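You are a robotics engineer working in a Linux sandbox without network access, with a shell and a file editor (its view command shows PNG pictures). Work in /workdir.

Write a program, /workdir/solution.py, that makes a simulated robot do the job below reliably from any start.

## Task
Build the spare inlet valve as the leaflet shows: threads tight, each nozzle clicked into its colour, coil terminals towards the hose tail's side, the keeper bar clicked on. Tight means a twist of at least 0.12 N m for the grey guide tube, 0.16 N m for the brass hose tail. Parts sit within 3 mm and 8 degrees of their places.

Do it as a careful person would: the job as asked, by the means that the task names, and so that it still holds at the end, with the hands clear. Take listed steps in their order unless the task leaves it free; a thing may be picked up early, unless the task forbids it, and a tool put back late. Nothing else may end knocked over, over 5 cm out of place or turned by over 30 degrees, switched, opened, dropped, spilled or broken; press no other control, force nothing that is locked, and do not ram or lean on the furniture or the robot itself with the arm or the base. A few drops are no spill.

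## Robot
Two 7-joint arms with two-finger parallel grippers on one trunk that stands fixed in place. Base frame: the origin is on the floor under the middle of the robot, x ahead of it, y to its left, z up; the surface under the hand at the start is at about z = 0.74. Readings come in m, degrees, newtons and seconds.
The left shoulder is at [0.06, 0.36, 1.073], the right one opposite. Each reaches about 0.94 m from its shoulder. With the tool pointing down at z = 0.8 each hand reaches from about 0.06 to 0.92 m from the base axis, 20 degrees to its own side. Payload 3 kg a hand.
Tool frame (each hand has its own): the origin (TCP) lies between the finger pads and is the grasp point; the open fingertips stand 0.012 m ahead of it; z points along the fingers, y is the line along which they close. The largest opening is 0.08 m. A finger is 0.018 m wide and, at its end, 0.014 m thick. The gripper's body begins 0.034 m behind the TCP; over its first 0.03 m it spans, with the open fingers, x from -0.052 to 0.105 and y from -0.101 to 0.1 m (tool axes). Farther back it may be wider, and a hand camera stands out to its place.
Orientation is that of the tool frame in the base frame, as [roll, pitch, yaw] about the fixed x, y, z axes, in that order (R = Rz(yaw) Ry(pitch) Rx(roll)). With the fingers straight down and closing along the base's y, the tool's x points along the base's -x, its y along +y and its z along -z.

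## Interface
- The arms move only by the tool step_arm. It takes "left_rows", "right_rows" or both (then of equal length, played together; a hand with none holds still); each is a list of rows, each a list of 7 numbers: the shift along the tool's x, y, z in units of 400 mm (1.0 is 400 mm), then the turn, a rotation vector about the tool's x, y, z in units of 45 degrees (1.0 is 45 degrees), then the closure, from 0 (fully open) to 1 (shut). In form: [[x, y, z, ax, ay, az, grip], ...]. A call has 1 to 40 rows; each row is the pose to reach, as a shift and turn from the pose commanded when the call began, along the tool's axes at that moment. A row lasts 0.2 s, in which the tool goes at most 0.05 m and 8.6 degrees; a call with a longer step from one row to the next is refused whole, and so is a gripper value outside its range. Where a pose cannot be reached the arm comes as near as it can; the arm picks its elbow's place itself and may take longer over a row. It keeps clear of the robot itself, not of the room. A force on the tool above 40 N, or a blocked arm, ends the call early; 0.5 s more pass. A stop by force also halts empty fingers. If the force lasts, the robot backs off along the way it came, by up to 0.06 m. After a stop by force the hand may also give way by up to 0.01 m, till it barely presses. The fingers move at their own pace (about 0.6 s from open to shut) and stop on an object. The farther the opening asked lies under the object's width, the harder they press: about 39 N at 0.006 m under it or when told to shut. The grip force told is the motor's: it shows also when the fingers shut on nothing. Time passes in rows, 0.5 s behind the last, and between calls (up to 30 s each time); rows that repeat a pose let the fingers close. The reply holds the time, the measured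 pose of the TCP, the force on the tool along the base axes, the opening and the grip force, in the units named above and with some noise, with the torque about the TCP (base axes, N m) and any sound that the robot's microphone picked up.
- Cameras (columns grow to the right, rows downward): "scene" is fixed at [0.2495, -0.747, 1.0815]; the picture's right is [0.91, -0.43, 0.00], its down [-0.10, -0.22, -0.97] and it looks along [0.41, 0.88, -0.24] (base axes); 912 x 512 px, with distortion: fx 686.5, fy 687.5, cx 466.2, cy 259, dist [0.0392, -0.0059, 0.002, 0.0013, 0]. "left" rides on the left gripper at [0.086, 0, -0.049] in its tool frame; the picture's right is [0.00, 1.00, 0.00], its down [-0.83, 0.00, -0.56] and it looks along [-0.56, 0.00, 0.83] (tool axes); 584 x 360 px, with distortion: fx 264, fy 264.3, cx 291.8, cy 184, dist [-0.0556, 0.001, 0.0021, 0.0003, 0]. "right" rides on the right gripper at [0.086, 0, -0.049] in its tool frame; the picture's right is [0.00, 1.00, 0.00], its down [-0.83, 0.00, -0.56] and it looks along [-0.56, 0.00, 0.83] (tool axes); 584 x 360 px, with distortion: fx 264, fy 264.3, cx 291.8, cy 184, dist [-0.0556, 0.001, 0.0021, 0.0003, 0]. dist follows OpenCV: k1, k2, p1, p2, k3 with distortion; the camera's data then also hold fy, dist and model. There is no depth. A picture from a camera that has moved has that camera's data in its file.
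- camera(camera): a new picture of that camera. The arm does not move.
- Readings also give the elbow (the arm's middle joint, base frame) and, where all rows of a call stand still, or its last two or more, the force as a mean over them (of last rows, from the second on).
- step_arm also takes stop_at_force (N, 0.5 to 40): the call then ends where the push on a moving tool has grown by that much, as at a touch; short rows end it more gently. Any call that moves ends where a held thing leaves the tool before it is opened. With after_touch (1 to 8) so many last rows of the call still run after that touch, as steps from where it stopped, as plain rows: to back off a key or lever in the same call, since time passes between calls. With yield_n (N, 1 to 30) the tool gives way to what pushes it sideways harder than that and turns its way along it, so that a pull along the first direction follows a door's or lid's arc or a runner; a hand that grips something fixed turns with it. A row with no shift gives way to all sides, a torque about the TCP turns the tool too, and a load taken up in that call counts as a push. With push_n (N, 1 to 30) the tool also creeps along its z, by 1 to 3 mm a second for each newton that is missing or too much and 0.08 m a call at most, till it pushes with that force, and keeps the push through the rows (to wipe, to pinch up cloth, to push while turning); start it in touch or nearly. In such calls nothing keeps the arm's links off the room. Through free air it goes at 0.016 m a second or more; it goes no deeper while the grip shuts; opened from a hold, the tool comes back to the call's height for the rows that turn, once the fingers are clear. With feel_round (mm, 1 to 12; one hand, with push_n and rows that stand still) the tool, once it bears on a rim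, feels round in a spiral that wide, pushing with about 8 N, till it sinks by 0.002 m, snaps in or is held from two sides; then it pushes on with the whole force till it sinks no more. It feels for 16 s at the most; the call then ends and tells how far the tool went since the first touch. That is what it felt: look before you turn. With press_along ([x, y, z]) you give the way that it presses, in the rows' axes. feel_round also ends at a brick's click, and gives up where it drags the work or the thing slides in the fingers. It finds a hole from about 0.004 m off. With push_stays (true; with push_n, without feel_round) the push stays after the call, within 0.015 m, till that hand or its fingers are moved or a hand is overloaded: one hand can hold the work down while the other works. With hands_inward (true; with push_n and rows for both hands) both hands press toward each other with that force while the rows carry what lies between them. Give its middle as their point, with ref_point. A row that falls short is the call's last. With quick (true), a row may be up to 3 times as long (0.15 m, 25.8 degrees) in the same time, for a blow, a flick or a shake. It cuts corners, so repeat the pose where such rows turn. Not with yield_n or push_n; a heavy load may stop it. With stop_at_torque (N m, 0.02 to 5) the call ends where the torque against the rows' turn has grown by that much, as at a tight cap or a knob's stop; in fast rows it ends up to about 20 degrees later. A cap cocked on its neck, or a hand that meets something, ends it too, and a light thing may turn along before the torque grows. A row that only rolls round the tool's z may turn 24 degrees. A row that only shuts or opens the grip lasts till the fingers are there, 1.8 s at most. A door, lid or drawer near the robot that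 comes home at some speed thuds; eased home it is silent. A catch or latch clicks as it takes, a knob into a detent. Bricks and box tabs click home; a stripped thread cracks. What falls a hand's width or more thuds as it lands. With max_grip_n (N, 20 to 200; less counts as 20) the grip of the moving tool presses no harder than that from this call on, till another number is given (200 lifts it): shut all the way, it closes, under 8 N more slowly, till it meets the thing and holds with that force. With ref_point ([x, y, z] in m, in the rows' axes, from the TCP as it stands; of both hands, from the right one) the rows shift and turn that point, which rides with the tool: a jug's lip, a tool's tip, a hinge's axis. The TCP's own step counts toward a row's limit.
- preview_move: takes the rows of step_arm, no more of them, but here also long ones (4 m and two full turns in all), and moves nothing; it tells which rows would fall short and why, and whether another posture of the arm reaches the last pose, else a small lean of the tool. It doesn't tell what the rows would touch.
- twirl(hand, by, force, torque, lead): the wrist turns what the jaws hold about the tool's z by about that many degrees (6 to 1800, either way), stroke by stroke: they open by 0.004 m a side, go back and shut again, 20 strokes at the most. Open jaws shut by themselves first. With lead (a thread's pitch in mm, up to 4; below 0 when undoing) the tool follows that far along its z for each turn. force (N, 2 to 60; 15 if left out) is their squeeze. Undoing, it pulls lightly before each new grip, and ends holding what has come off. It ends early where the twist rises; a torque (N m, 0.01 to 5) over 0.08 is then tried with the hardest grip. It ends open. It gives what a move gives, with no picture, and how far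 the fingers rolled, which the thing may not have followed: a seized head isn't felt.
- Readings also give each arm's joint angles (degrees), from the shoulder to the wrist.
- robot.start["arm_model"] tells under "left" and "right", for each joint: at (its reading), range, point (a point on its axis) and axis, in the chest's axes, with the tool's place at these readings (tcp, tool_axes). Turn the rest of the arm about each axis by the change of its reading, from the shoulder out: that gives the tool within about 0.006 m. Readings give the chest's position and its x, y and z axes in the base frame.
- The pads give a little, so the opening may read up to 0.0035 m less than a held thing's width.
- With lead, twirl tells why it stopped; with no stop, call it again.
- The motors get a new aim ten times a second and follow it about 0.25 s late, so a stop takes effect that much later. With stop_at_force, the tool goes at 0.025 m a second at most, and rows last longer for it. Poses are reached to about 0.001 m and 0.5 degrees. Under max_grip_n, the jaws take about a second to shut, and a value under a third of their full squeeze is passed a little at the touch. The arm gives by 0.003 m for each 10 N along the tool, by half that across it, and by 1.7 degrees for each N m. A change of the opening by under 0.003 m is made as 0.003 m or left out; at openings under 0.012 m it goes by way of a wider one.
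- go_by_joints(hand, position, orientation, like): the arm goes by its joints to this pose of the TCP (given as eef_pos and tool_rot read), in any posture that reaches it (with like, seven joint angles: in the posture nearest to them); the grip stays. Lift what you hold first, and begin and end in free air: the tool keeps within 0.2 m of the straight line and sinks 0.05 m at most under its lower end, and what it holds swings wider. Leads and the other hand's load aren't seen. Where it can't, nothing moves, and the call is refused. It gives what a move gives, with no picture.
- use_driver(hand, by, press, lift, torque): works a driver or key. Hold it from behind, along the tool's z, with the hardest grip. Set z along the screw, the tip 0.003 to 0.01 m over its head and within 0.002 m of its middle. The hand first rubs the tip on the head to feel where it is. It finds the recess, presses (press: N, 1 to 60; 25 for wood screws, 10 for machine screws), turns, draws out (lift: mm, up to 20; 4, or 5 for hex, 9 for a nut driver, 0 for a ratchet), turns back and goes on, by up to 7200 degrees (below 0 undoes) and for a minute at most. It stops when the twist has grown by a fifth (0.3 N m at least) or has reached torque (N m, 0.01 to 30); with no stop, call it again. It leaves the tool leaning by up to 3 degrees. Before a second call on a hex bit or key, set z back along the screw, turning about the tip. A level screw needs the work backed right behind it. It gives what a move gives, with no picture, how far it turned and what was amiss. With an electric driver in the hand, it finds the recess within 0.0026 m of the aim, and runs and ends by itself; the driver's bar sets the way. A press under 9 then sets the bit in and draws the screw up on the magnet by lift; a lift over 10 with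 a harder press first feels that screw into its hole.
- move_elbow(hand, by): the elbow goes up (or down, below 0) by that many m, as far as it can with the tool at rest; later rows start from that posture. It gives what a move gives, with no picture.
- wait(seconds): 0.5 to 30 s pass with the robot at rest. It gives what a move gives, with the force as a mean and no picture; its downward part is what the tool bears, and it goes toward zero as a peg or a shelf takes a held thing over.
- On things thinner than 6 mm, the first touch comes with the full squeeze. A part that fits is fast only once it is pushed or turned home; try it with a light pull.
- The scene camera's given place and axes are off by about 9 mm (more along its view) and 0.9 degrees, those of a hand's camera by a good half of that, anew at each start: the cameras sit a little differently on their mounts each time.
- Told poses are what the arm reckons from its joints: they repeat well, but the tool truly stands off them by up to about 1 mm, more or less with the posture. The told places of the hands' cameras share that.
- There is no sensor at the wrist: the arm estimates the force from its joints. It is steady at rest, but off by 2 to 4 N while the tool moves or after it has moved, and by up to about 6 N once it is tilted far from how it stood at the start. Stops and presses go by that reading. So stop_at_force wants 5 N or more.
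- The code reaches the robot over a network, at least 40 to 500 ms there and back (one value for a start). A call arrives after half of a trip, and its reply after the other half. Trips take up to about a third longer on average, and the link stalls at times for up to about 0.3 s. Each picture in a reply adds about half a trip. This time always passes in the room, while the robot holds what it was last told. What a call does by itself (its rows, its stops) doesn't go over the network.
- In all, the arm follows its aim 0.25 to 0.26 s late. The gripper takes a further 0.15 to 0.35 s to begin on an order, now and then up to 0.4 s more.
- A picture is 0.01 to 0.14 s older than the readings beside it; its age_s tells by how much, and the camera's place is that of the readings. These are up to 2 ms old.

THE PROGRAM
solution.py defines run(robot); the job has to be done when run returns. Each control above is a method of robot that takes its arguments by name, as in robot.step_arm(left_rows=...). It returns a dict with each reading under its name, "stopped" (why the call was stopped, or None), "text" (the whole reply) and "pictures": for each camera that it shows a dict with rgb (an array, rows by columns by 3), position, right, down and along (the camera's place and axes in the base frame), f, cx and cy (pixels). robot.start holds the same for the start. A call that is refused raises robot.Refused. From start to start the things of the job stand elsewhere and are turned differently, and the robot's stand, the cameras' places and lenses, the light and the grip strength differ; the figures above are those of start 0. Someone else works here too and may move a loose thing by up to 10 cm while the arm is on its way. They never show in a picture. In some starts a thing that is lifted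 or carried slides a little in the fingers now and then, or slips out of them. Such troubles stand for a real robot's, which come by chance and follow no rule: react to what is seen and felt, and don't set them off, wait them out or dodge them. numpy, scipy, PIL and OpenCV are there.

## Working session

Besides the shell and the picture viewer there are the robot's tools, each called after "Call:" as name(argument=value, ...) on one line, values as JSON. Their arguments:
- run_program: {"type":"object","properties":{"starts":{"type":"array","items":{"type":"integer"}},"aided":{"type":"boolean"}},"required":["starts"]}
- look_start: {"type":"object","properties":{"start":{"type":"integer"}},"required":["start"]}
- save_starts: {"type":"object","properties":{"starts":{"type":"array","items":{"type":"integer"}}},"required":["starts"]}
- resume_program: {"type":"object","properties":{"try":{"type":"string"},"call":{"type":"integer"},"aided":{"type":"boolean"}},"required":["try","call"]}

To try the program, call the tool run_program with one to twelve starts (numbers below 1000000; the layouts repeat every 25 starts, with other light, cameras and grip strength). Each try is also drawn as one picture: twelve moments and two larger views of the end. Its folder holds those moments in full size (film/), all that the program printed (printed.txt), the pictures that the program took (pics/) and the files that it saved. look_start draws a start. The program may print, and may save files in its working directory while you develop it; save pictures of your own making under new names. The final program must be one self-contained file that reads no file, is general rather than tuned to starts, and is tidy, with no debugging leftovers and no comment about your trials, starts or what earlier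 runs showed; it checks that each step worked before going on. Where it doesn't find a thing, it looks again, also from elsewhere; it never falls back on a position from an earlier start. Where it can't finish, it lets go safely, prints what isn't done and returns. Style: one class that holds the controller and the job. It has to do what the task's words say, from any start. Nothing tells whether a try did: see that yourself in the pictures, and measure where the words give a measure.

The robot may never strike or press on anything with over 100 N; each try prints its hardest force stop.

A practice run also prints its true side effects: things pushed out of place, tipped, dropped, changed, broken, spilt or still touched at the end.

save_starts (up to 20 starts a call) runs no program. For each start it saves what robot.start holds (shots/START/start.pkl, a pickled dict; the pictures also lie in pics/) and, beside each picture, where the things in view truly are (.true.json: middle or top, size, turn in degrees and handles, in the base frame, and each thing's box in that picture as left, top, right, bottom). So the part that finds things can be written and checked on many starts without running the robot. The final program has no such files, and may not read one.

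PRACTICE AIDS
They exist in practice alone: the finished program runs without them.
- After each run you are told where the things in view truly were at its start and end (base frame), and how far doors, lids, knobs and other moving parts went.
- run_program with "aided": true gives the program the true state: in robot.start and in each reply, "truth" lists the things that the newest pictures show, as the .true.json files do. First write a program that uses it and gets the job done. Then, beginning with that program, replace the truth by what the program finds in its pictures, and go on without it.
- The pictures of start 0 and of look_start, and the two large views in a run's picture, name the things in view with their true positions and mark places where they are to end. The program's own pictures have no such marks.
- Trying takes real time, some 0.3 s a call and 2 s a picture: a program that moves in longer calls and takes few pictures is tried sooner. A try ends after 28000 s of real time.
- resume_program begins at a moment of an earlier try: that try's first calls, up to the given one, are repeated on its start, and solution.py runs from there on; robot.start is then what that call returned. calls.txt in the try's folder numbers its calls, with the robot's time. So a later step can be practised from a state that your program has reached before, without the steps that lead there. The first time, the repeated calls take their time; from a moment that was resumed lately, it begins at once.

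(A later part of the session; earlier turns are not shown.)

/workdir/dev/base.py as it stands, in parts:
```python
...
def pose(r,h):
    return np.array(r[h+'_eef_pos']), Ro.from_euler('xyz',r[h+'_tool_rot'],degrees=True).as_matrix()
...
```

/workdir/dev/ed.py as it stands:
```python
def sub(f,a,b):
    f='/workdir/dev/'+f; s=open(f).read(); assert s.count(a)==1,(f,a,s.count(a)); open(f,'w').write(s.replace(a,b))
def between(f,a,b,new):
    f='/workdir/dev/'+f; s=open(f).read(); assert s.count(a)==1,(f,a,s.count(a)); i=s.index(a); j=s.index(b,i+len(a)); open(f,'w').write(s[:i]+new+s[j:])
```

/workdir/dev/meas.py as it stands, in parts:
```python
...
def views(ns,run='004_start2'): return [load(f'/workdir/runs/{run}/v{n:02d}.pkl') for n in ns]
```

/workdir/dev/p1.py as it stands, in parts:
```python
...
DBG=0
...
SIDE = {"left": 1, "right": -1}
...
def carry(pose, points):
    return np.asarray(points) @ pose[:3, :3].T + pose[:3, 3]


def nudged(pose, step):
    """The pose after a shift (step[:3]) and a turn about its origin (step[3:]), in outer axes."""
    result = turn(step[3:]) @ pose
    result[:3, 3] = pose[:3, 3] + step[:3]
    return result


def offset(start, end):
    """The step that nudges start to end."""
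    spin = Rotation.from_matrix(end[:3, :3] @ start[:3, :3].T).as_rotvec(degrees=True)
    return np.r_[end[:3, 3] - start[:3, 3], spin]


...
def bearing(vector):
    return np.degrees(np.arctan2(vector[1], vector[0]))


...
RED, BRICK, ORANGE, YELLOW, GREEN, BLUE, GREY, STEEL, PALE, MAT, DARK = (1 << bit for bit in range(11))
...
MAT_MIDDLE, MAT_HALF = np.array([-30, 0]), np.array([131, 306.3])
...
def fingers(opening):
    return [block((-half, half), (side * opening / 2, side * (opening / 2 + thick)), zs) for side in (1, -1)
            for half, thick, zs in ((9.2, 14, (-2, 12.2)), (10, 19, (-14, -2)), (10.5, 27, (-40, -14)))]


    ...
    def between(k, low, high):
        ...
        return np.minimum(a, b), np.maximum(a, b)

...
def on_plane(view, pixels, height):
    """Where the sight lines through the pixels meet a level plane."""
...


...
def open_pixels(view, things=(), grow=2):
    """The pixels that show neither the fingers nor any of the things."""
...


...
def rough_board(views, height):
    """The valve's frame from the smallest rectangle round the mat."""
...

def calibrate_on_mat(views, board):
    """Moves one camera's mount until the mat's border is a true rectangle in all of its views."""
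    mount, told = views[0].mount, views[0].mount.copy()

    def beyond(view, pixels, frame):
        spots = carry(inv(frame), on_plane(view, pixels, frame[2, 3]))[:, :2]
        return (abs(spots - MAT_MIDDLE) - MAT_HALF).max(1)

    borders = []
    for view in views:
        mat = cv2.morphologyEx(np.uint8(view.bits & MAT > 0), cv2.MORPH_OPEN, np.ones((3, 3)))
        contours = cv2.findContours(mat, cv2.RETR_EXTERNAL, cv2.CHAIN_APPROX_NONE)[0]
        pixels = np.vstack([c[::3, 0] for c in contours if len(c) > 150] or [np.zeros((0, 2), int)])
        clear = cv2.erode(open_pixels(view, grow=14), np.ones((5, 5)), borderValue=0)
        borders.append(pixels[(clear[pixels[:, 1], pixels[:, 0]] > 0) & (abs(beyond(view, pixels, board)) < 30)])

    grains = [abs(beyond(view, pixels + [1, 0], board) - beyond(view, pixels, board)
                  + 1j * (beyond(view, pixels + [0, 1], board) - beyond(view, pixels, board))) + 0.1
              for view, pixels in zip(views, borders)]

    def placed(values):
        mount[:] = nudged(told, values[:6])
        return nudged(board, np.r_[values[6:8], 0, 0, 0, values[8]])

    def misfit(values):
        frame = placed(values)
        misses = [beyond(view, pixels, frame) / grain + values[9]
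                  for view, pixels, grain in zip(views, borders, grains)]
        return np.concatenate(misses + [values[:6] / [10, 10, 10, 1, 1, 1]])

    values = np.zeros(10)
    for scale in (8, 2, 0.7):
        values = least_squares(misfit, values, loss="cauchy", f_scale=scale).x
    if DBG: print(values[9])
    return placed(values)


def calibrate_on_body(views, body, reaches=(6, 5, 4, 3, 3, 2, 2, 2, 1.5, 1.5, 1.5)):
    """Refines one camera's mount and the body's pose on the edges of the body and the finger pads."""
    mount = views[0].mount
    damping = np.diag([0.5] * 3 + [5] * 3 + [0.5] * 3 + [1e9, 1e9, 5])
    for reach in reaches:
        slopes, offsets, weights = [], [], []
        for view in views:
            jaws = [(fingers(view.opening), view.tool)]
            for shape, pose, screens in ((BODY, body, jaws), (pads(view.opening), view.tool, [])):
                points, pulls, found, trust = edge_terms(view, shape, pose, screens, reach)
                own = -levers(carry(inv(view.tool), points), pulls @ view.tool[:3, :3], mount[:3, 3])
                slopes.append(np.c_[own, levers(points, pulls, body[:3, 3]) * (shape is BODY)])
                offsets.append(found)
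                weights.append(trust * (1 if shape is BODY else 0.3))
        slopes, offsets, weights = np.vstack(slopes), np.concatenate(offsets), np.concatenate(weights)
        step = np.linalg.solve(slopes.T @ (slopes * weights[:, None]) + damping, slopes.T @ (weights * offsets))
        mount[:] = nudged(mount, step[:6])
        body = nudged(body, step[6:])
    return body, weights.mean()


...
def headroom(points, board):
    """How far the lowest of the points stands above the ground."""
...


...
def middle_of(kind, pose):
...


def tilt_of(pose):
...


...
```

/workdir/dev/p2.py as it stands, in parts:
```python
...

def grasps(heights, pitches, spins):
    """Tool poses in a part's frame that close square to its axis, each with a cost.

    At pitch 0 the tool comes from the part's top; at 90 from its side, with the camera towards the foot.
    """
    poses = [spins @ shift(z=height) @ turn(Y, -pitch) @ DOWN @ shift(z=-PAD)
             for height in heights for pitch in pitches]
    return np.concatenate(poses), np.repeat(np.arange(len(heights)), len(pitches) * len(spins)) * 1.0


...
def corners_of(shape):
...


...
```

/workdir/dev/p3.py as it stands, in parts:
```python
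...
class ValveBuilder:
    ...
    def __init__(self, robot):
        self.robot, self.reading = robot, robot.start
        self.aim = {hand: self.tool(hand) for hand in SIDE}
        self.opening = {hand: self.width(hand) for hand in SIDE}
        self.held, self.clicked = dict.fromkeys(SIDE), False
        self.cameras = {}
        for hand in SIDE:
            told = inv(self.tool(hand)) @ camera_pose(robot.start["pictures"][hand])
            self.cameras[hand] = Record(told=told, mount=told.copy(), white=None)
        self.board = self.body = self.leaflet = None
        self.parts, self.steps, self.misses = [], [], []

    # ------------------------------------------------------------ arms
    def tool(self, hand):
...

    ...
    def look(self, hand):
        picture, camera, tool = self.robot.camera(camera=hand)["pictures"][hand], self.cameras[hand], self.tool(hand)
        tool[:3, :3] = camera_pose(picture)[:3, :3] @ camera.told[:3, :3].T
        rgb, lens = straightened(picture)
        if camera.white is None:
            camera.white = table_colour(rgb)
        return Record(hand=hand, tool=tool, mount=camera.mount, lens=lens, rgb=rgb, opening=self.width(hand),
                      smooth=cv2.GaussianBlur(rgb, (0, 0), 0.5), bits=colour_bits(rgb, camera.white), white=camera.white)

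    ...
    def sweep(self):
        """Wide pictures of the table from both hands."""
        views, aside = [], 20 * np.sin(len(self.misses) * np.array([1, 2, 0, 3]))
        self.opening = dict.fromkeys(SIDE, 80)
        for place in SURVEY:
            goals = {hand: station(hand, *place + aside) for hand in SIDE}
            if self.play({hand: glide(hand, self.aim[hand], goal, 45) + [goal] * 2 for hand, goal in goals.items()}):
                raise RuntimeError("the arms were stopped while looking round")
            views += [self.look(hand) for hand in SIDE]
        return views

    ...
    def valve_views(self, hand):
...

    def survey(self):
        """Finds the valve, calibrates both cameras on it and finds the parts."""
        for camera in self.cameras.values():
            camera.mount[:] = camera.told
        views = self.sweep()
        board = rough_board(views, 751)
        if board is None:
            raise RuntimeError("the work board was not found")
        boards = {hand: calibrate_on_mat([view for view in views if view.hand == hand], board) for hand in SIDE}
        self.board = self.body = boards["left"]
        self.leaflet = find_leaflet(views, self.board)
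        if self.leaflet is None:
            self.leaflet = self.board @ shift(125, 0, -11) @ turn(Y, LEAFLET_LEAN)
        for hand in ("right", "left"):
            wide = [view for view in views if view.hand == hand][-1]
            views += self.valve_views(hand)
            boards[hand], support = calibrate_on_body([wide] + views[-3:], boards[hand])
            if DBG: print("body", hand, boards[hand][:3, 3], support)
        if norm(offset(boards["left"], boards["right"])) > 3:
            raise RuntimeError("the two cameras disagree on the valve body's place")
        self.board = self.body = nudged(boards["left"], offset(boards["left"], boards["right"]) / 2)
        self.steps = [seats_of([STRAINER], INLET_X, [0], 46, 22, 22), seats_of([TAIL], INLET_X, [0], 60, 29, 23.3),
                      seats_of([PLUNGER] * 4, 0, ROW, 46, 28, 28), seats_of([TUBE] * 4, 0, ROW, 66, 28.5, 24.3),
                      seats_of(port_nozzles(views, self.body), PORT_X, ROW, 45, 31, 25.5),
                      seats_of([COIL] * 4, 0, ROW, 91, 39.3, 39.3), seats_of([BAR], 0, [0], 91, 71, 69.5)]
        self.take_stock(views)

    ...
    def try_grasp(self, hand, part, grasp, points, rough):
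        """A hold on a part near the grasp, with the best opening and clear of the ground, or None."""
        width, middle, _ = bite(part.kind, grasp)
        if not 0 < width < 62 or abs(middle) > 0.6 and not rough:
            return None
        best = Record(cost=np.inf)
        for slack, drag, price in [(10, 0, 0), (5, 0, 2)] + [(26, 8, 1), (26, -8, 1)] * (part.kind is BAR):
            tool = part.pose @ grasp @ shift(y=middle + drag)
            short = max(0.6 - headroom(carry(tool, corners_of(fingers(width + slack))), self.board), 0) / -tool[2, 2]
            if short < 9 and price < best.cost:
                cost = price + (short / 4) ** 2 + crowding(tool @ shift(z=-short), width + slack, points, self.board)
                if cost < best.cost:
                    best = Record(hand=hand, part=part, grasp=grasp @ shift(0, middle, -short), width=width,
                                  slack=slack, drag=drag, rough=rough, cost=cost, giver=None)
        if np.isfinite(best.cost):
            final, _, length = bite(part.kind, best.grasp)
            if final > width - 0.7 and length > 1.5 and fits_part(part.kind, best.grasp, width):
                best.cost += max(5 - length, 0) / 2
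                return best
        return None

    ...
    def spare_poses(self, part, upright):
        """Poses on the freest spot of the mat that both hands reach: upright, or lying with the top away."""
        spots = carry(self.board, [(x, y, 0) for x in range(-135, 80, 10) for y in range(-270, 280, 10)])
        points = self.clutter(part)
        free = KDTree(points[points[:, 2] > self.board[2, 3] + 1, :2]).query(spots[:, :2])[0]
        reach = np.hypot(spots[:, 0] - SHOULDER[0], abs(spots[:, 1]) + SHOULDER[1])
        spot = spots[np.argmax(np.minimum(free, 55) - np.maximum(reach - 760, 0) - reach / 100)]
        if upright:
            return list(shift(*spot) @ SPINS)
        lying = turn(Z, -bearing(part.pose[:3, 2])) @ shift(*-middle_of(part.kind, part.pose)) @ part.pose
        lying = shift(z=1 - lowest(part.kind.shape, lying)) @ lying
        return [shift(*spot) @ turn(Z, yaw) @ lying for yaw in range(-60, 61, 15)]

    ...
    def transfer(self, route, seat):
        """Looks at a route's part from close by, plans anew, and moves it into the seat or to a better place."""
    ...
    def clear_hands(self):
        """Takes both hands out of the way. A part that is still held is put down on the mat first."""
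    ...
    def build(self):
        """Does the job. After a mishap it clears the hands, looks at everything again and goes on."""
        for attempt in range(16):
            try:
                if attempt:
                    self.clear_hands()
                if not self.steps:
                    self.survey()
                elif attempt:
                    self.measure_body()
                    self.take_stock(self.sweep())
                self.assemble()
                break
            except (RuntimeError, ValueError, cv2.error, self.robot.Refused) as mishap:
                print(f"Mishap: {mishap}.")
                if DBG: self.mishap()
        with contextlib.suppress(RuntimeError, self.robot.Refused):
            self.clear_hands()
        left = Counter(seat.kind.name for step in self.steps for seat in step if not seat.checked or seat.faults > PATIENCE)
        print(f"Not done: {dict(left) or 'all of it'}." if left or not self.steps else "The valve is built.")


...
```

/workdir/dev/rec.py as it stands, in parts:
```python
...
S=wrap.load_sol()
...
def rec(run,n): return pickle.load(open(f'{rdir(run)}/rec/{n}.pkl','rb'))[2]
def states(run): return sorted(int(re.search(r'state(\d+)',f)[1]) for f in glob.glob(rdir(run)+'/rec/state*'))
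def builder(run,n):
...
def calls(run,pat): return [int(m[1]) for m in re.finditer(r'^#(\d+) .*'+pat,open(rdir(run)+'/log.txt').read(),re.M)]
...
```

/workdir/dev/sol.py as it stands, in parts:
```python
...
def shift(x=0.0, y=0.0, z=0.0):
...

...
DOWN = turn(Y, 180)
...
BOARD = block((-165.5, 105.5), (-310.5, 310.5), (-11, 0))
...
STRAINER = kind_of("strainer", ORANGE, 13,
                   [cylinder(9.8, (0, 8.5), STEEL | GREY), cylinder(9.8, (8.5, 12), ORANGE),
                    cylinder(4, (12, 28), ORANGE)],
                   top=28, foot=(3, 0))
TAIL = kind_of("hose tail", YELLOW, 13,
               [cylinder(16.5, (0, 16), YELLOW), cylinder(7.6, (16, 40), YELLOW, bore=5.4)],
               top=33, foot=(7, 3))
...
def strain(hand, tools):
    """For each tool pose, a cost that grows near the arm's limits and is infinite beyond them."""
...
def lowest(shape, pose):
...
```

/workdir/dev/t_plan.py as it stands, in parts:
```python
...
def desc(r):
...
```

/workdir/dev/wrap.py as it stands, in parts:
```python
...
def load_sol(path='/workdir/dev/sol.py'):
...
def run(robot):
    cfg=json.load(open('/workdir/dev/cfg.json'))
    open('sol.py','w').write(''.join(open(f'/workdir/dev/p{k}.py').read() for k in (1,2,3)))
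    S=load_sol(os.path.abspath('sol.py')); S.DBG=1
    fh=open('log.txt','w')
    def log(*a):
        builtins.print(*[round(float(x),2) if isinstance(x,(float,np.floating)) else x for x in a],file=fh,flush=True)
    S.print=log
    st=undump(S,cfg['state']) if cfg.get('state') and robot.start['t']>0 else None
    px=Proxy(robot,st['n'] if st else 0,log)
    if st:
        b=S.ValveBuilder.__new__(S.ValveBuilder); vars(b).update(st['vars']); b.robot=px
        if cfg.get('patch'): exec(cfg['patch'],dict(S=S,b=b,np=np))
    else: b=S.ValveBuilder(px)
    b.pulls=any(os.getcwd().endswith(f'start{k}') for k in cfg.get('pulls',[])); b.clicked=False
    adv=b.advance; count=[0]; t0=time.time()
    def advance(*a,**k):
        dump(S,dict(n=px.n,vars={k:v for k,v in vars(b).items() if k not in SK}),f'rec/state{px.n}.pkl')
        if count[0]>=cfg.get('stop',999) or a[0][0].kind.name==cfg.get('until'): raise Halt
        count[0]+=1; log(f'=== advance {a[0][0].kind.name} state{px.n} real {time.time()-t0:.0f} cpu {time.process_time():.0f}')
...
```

View /workdir/tmp/a.png

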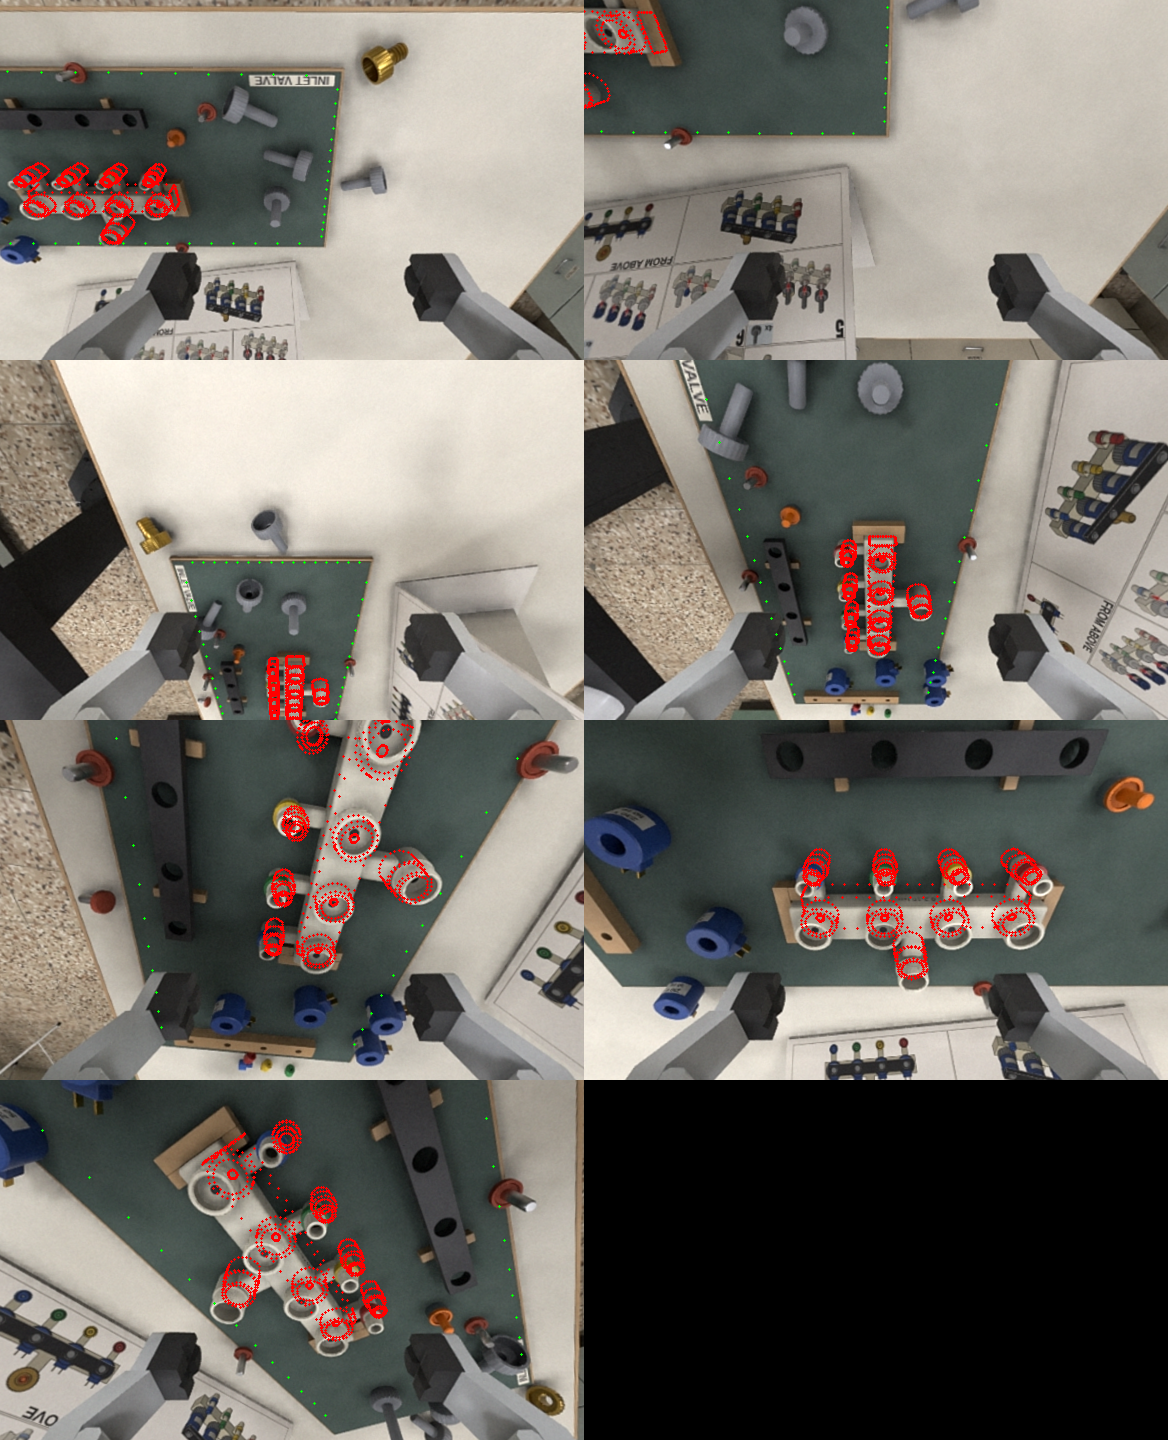

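```bash
cd /workdir/dev; python - <<'EOF'
from ed import *
between('p1.py','def calibrate_on_mat(views, board):','def calibrate_on_body','''def calibrate_on_mat(views, board):
    """Moves the cameras' mounts until the mat's border is one true rectangle in all views. Returns its frame."""
    mounts = {view.hand: (view.mount, view.mount.copy()) for view in views}

    def beyond(view, pixels, frame):
        spots = carry(inv(frame), on_plane(view, pixels, frame[2, 3]))[:, :2]
        return (abs(spots - MAT_MIDDLE) - MAT_HALF).max(1)

    borders = []
    for view in views:
        mat = cv2.morphologyEx(np.uint8(view.bits & MAT > 0), cv2.MORPH_OPEN, np.ones((3, 3)))
        contours = cv2.findContours(mat, cv2.RETR_EXTERNAL, cv2.CHAIN_APPROX_NONE)[0]
        pixels = np.vstack([c[::3, 0] for c in contours if len(c) > 150] or [np.zeros((0, 2), int)])
        clear = cv2.erode(open_pixels(view, grow=14), np.ones((5, 5)), borderValue=0)
        pixels = pixels[(clear[pixels[:, 1], pixels[:, 0]] > 0) & (abs(beyond(view, pixels, board)) < 30)]
        slope = [beyond(view, pixels + step, board) - beyond(view, pixels, board) for step in np.eye(2)]
        borders.append((view, pixels, np.hypot(*slope) + 0.1))

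    def placed(values):
        for (mount, told), step in zip(mounts.values(), values[4:].reshape(2, 6)):
            mount[:] = nudged(told, step)
        return nudged(board, np.r_[values[:2], 0, 0, 0, values[2]])

    def misfit(values):
        frame = placed(values)
        misses = [beyond(view, pixels, frame) / grain + values[3] for view, pixels, grain in borders]
        return np.concatenate(misses + [values[4:] / np.tile([4, 4, 4, 0.4, 0.4, 0.4], 2)])

    fits = []
    for scales in ((8, 2, 0.7), (3, 1.5, 0.7), (1.5, 0.7)):
        fit = Record(x=np.r_[0, 0, 0, 1.2, np.zeros(12)])
        for scale in scales:
            fit = least_squares(misfit, fit.x, loss="cauchy", f_scale=scale)
        fits.append(fit)
    if DBG: print([round(fit.cost) for fit in fits])
    return placed(min(fits, key=lambda fit: fit.cost).x)


''')
sub('p3.py','''        boards = {hand: calibrate_on_mat([view for view in views if view.hand == hand], board) for hand in SIDE}
        self.board = self.body = boards["left"]
''','''        self.board = self.body = calibrate_on_mat(views, board)
''')
sub('p3.py','''        for hand in ("right", "left"):
            wide = [view for view in views if view.hand == hand][-1]
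            views += self.valve_views(hand)
            boards[hand], support = calibrate_on_body([wide] + views[-3:], boards[hand])
''','''        boards = {}
        for hand in ("right", "left"):
            wide = [view for view in views if view.hand == hand][-1]
            views += self.valve_views(hand)
            boards[hand], support = calibrate_on_body([wide] + views[-3:], self.board)
''')
EOF
cat > t_cal2.py <<'EOF'
from t_srv import *
S.DBG=1; S.print=lambda *a: print(*a,end=' ')
for run in sys.argv[1:]:
    st=states(run); b=builder(run,st[0]); good=builder(run,st[1])
    for c in b.cameras.values(): c.mount[:]=c.told
    cs=calls(run,'cam (left|right)')[:14]
    vs=[view(run,c,b) for c in cs]; t0=time.time()
    B=S.calibrate_on_mat(vs[:8],S.rough_board(vs[:8],751)); print(run,S.offset(good.board,B)[[0,1,5]],'%.0fs'%(time.time()-t0),end=' ')
    for h in S.SIDE:
        c=b.cameras[h]; d=S.offset(good.cameras[h].mount,c.mount)
        Bb,s=S.calibrate_on_body([v for v in vs if v.hand==h][-4:],B); print('|',d[:3],'%.1f'%S.norm(d[3:]),'> %.1f %.1f %.2f'%(S.norm(S.offset(good.cameras[h].mount,c.mount)),S.norm(S.offset(good.board,Bb)),s),end='')
    print(flush=True)
EOF
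python t_cal2.py 020_start12 020_start13 020_start14 020_start29 020_start31 020_start33 017_start26 017_start28 017_start30 017_start35 017_start8 017_start9 2>&1 | sed 's/np.float..//g' > ../tmp/o1.txt &  python t_cal2.py 016_start{10,11,5,7,8,9} 015_start{0,1,2,3,4,6} 2>&1 | sed 's/np.float..//g'; wait; cat ../tmp/o1.txt
```

```text
[687, 687, 687] 016_start10 [ 0.   0.3 -0.4] 2s | [ 0.6 -0.6 -0.7] 0.6 > 0.0 0.6 0.51| [ 1.1 -0.2 -0.1] 0.3 > 0.0 0.6 0.52
[942, 942, 942] 016_start11 [-0.3  0.2  0. ] 2s | [-0.2  0.8 -0.5] 0.1 > 0.0 0.2 0.52| [ 1.2  0.1 -0.4] 0.2 > 0.0 0.2 0.46
[677, 677, 677] 016_start5 [ 0.2 -0.3 -0. ] 9s | [ 1.1 -0.8 -0.4] 0.3 > 0.0 0.3 0.52| [-1.   0.1 -0.6] 0.1 > 0.0 0.3 0.56
[857, 857, 857] 016_start7 [-0.1  0.3 -0. ] 8s | [ 0.6  0.3 -0.1] 0.2 > 0.0 0.2 0.54| [ 0.8  0.9 -0.8] 0.2 > 0.0 0.2 0.52
[736, 736, 736] 016_start8 [-0.3 -0.5 -0.2] 1s | [ 0.2  0.1 -0.6] 0.3 > 0.0 0.4 0.55| [ 1.9 -0.3  1.5] 0.4 > 0.0 0.4 0.53
[765, 765, 765] 016_start9 [ 0.3  0.  -0. ] 2s | [ 0.4  1.2 -0.2] 0.1 > 0.0 0.3 0.42| [-0.8  0.8  1.7] 0.3 > 0.0 0.3 0.56
[627, 627, 627] Traceback (most recent call last):
  File "/workdir/dev/t_cal2.py", line 8, in <module>
    B=S.calibrate_on_mat(vs[:8],S.rough_board(vs[:8],751)); print(run,S.offset(good.board,B)[[0,1,5]],'%.0fs'%(time.time()-t0),end=' ')
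                                                                               ^^^^^^^^^^
AttributeError: 'ValveBuilder' object has no attribute 'board'
[883, 883, 883] 020_start12 [ 0.4  0.3 -0.1] 2s | [-0.1  0.4  0.5] 0.2 > 0.0 0.5 0.56| [-0.6  0.4 -0.4] 0.3 > 0.1 0.6 0.51
[630, 630, 630] 020_start13 [ 0.   0.1 -0.2] 2s | [ 0.3 -0.5 -0.1] 0.1 > 0.0 0.1 0.56| [0.1 0.9 0.3] 0.4 > 0.0 0.1 0.55
[783, 783, 783] 020_start14 [ 0.3 -0.1 -0. ] 9s | [ 1.5  0.5 -0.1] 0.3 > 0.2 0.2 0.55| [ 0.5  0.5 -0.1] 0.3 > 0.3 0.3 0.55
[667, 667, 667] 020_start29 [-0.3  0.   0. ] 8s | [ 2.  -0.1 -0.2] 0.4 > 0.0 0.5 0.55| [ 0.9 -0.3 -0.7] 0.3 > 0.0 0.5 0.52
[892, 892, 892] 020_start31 [ 0.4 -0.  -0.1] 1s | [-0.2  0.7  0.1] 0.1 > 0.0 0.4 0.54| [ 0.7 -1.1 -0.2] 0.3 > 0.0 0.4 0.55
[693, 693, 693] 020_start33 [-0.4 -0.1 -0. ] 2s | [0.4 1.4 0.1] 0.3 > 0.0 0.6 0.52| [0.2 1.8 0.6] 0.3 > 0.0 0.6 0.53
[658, 658, 658] 017_start26 [ 0.1 -0.   0.1] 1s | [ 0.9  0.5 -0.7] 0.2 > 0.0 0.3 0.47| [-0.3 -0.   0.7] 0.2 > 0.0 0.3 0.55
[836, 836, 836] 017_start28 [-0.2  0.1  0.1] 0s | [ 1.2 -1.1 -0.3] 0.5 > 0.0 0.3 0.50| [1.  0.9 0.3] 0.3 > 0.0 0.3 0.47
[729, 729, 729] 017_start30 [0.4 0.1 0. ] 0s | [-0.2  0.6  0.2] 0.2 > 0.0 0.3 0.53| [-0.1  0.9  0.6] 0.3 > 0.0 0.3 0.55
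[667, 667, 667] 017_start35 [ 0.1 -0.  -0.1] 0s | [-0.3  0.1  0.2] 0.1 > 0.0 0.2 0.56| [0.9 0.6 0.1] 0.3 > 0.0 0.2 0.52
[674, 674, 674] 017_start8 [-0.3 -0.3  0.1] 0s | [-0.6 -0.5 -0.9] 0.3 > 0.0 0.5 0.53| [2.2 0.2 1.7] 0.5 > 0.0 0.5 0.53
[762, 762, 762] 017_start9 [ 0.1 -0.2  0. ] 0s | [ 0.1  0.3 -0.4] 0.2 > 0.0 0.3 0.44| [-0.4  1.1  1.2] 0.3 > 0.0 0.3 0.57
```

```bash
cd /workdir/dev; python - <<'EOF'
from ed import *
sub('p1.py','for scales in ((8, 2, 0.7), (3, 1.5, 0.7), (1.5, 0.7)):','for scales in ((8, 2, 0.7), (2, 0.7)):')
sub('p2.py','''def grasps(heights, pitches, spins):''','''def shortfall(tool, opening, points, board):
    """How far the tool has to draw back for its fingertips to clear the ground and the points."""
    x, y, z = ((points - tool[:3, 3]) @ tool[:3, :3]).T
    ahead = z[(abs(x) < 10.5) & (abs(abs(y) - opening / 2 - 7) < 8.3)].min(initial=np.inf)
    return max(0, 13.5 - ahead, (0.6 - headroom(carry(tool, corners_of(fingers(opening))), board)) / -tool[2, 2])


def grasps(heights, pitches, spins):''')
sub('p3.py','''            short = max(0.6 - headroom(carry(tool, corners_of(fingers(width + slack))), self.board), 0) / -tool[2, 2]
''','''            short = shortfall(tool, width + slack, points, self.board)
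''')
sub('p3.py','''        views, aside = [], 20 * np.sin(len(self.misses) * np.array([1, 2, 0, 3]))
''','''        views, aside = [], 20 * np.sin(self.mishaps * np.array([1, 2, 0, 3]))
''')
sub('p3.py','''        self.parts, self.steps, self.misses = [], [], []
''','''        self.parts, self.steps, self.misses, self.mishaps = [], [], [], 0
''')
sub('p3.py','''        for attempt in range(16):
            try:
                if attempt:
                    self.clear_hands()
                if not self.steps:
                    self.survey()
                elif attempt:
''','''        while self.mishaps < 16:
            try:
                if self.mishaps:
                    self.clear_hands()
                if not self.steps:
                    self.survey()
                elif self.mishaps:
''')
sub('p3.py','''                print(f"Mishap: {mishap}.")
''','''                print(f"Mishap: {mishap}.")
                self.mishaps += 1
''')
sub('wrap.py',"vars(b).update(st['vars']); b.robot=px","vars(b).update(st['vars']); b.robot=px; b.mishaps=cfg.get('had',0)")
EOF
cat > t_x.py <<'EOF'
from rec import *
np.set_printoptions(precision=0,suppress=True,linewidth=200)
for run in '015_start0 015_start1 015_start2 015_start3 020_start29 016_start5 020_start31 016_start7 020_start33 017_start9 016_start10 016_start11 020_start12 020_start13 020_start14'.split():
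    n=states(run)[run=='020_start14']; b=builder(run,n); B=b.body; out=[]
    for p in b.parts:
        m=S.carry(S.inv(B),S.middle_of(p.kind,p.pose)); sk=S.carry(S.inv(B)@p.pose,p.kind.skin)
        if m[0]<-135: out.append(f"{p.kind.name} {m} t{S.tilt_of(p.pose):.0f} az{S.bearing(p.pose[:,2]):.0f} x{sk[:,0].min():.0f}")
    print(run[4:],B[0,3].round(),' | '.join(out))
EOF
python t_x.py 2>&1 | sed 's/np.float..//g'
```

```text
start0 708.0 strainer [-157.   48.   13.] t0 az-9 x-167 | plunger [-159. -102.    2.] t0 az-110 x-169 | plunger [-162.   96.    2.] t0 az-83 x-172 | red nozzle [-192. -217.   -4.] t90 az172 x-201
start1 758.0 guide tube [-196.  300.    6.] t90 az13 x-214 | coil [-159. -247.   15.] t0 az-43 x-189 | yellow nozzle [-174. -296.   -4.] t86 az-81 x-182 | plunger [-189.  121.   -1.] t105 az176 x-214 | plunger [-181.  -13.   -1.] t103 az-176 x-206
start2 658.0 coil [-159. -187.   14.] t0 az149 x-175 | coil [-196.  -19.    5.] t90 az-177 x-211 | strainer [-160.   57.   13.] t0 az-11 x-170 | plunger [-164.  170.    2.] t0 az-110 x-174 | plunger [-151.  -73.    2.] t0 az-30 x-161
start3 658.0 guide tube [-169.  283.    7.] t91 az-3 x-185 | coil [-138. -208.   15.] t0 az-21 x-164 | coil [-182. -133.    8.] t21 az-180 x-211
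start29 657.0 coil [-142. -162.   15.] t0 az-176 x-158 | strainer [-157.  139.   13.] t0 az56 x-167 | plunger [-192.   48.   -0.] t106 az157 x-216
start5 758.0 coil [-160. -226.   15.] t0 az106 x-176 | plunger [-154.   61.    2.] t0 az54 x-164 | red nozzle [-145. -300.    7.] t90 az-106 x-154
start31 708.0 guide tube [-175.   82.    6.] t90 az30 x-196 | coil [-159. -148.   15.] t0 az13 x-180 | plunger [-162.  249.    2.] t0 az57 x-171 | plunger [-162.  139.    2.] t0 az128 x-172
start7 708.0 guide tube [-174.  213.    9.] t94 az9 x-192 | coil [-152. -133.   14.] t0 az-146 x-168 | coil [-177.    4.   10.] t29 az-180 x-205 | yellow nozzle [-142. -286.    7.] t88 az145 x-152
start33 658.0 guide tube [-159.  238.   17.] t105 az89 x-177 | coil [-191. -261.    5.] t90 az4 x-206 | plunger [-141.  118.    2.] t0 az-127 x-151 | plunger [-179.  -79.   -1.] t105 az-177 x-204
start9 708.0 guide tube [-177.  211.    6.] t90 az-46 x-200 | coil [-181. -134.    9.] t24 az-179 x-201 | yellow nozzle [-176. -293.   -4.] t92 az49 x-187 | plunger [-155.   79.    2.] t0 az158 x-165 | green nozzle [-155. -332.   -4.] t89 az61 x-164
start10 658.0 coil [-197.   -5.    6.] t88 az10 x-214 | coil [-158. -188.   14.] t0 az108 x-174 | hose tail [-182.  301.    8.] t24 az-179 x-200 | plunger [-181.  191.   -2.] t109 az-177 x-206
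start11 758.0 coil [-159.  -50.   14.] t0 az-178 x-175 | blue nozzle [-147. -282.    7.] t94 az-10 x-160 | hose tail [-155.  302.   13.] t0 az152 x-172
start12 708.0 guide tube [-175.  192.    6.] t90 az-22 x-196 | hose tail [-143.  348.    6.] t110 az90 x-160 | plunger [-175.   82.   -6.] t21 az-40 x-185 | green nozzle [-151. -268.    7.] t90 az46 x-162
start13 708.0 coil [-150. -177.   14.] t0 az106 x-167 | hose tail [-157.  325.    8.] t25 az91 x-174 | plunger [-193.   33.   -0.] t106 az-171 x-218 | green nozzle [-192. -264.   -4.] t90 az-52 x-202
start14 658.0 hose tail [-171.  345.    6.] t110 az117 x-189 | plunger [-182.  -76.   -1.] t104 az-170 x-207 | plunger [-161.   31.    2.] t0 az36 x-171
```

```bash
cd /workdir/dev; python - <<'EOF'
from ed import *
between('p3.py','    def make_room(self):','    def clear_hands','''    def may_roll_off(self, part):
        """Whether a part lies on the board so near its front edge that a jolt could send it off the table."""
        local = inv(self.board) @ part.pose
        return (tilt_of(local) > 45 and abs(local[1, 2]) > 0.4 and lowest(part.kind.shape, local) > -4
                and middle_of(part.kind, local)[0] < BOARD.low[0] + part.kind.length)

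    def gets_walled_in(self, part):
        """Whether a hand reaches a part only by leaning over the valve, which is going to grow."""
        middle = middle_of(part.kind, part.pose)
        x, y, _ = carry(inv(self.body), middle)
        return (part.kind is not STRAINER and part.kind is not TAIL and x > 60 and abs(y) < 130
                and all(np.isinf(strain(hand, shift(*middle) @ DOWN)) for hand in SIDE))

    def make_room(self):
        """Moves the parts that lie badly to free spots on the mat."""
        for lies_badly, part in itertools.product((self.may_roll_off, self.gets_walled_in), self.parts):
            if not part.seat and lies_badly(part):
                route = self.route(part, None)
                if np.isfinite(route.cost):
                    self.transfer(route, None)

''')
EOF
cat > t_x.py <<'EOF'
from rec import *
from t_plan import desc
import t_plan
np.set_printoptions(precision=0,suppress=True,linewidth=200)
S=wrap.load_sol(); import rec; rec.S=S
for run in '016_start5 020_start31 016_start7 020_start33 017_start9 016_start11 020_start12'.split():
    n=states(run)[0]; b=builder(run,n)
    if not hasattr(b,'board'): b.board=b.body
    def tr(r,seat): p=r.hold.part; print('   ',run,p.kind.name,S.carry(S.inv(b.board),p.pose[:3,3]),'tilt %.0f'%S.tilt_of(p.pose),desc(r),S.carry(S.inv(b.board),r.pose[:3,3]),flush=True); p.pose=r.pose; p.moves+=1
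    b.transfer=tr; b.make_room()
for n in (530,556):
    b=builder('020_start31',n); p=[p for p in b.parts if p.kind.name=='blue nozzle'][0]; seat=[s for s in b.steps[4] if s.kind is p.kind][0]
    t0=time.time(); print(n,S.carry(S.inv(b.board),p.pose[:3,3]),S.tilt_of(p.pose),desc(b.route(p,seat)),time.time()-t0)
EOF
python t_x.py 2>&1 | sed 's/np.float..//g'
```

```text
    016_start5 guide tube [130.  48.   6.] tilt 86 26.2 l pitch 67 w13+10 rough 87 lean 20 ASIDE [-148.  147.   18.]
    020_start31 coil [111. -90.  -4.] tilt 27 23.1 r pitch 46 w47+10 rough 90 lean 19 ASIDE [-105. -200.   -0.]
    016_start7 plunger [122. -25.  -1.] tilt 110 31.5 l pitch 129 w20+10 rough 86 lean 20 ASIDE [-136.  139.   14.]
    020_start33 guide tube [-159.  224.   21.] tilt 105 10.6 l pitch 90 w35+10 lean 16 > r pitch 0 w12+10 ASIDE [-135. -150.   -0.]
    017_start9 plunger [103. -41.   0.] tilt 0 15.6 r pitch 8 w8+10 rough 90 lean 8 ASIDE [-75. 140.   0.]
    016_start11 guide tube [-136.  157.   21.] tilt 104 9.0 l pitch 94 w35+10 lean 10 > r pitch 0 w12+10 ASIDE [-135.  140.    0.]
    016_start11 plunger [100. 107.  -0.] tilt 0 16.8 l pitch 19 w8+10 rough 90 lean 19 ASIDE [-135. -140.    0.]
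    020_start12 green nozzle [-159. -277.    7.] tilt 90 20.5 r pitch 90 w14+10 rough 90 lean 7 ASIDE [-97. 147.   8.]
530 [  23. -262.   12.] 69.29107947490623 21.6 r pitch 77 w14+10 rough 99 lean 8 ASIDE 5.163530349731445
556 [  20. -263.   20.] 104.92753969336013 8.3 r pitch 100 w7+10 lean 5 > l pitch 0 w14+10 seat 0.8628535270690918
```

```bash
cd /workdir/dev; python - <<'EOF'
from ed import *
sub('p3.py','BOARD.low[0] + part.kind.length)','BOARD.low[0] + 18)')
sub('p3.py','''        spots = carry(self.board, [(x, y, 0) for x in range(-135, 80, 10) for y in range(-270, 280, 10)])
''','''        spots = carry(self.board, [(x, y, 0) for x in range(-125, 80, 10) for y in range(-270, 280, 10)])
''')
EOF
cat > final.py <<'EOF'
"writes the tidy, self-contained program: python final.py [path]"
import re,sys,ast
s=''.join(open(f'/workdir/dev/p{k}.py').read() for k in (1,2,3))
s=''.join(l for l in s.splitlines(True) if not re.match(r'\s*(if DBG|DBG=)',l))
s=s.replace(', white=camera.white)',')')
assert 'DBG' not in s
tree=ast.parse(s)
for f in ast.walk(tree):
    if isinstance(f,ast.FunctionDef):
        names=[n for n in ast.walk(f) if isinstance(n,ast.Name)]
        dead={n.id for n in names if isinstance(n.ctx,ast.Store)}|{a.arg for a in f.args.args}
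        dead-={n.id for n in names if isinstance(n.ctx,ast.Load)}|{'_','self'}
        if dead: print('unused in',f.name,dead)
words=re.findall(r'\w+',s)
top=[n.name for n in ast.walk(tree) if isinstance(n,(ast.FunctionDef,ast.ClassDef))]+[n.id for t in tree.body if isinstance(t,ast.Assign) for n in ast.walk(t) if isinstance(n,ast.Name) and isinstance(n.ctx,ast.Store)]
print('unused',[n for n in top if words.count(n)<2])
print('long',[(k+1,len(l)) for k,l in enumerate(s.splitlines()) if len(l)>120])
open(sys.argv[1] if len(sys.argv)>1 else '/workdir/tmp/final.py','w').write(s); print(len(s.splitlines()),'lines')
EOF
python final.py
```

```text
unused in survey {'support'}
unused ['__init__']
long [(770, 121), (1121, 122), (1775, 124)]
1780 lines
```

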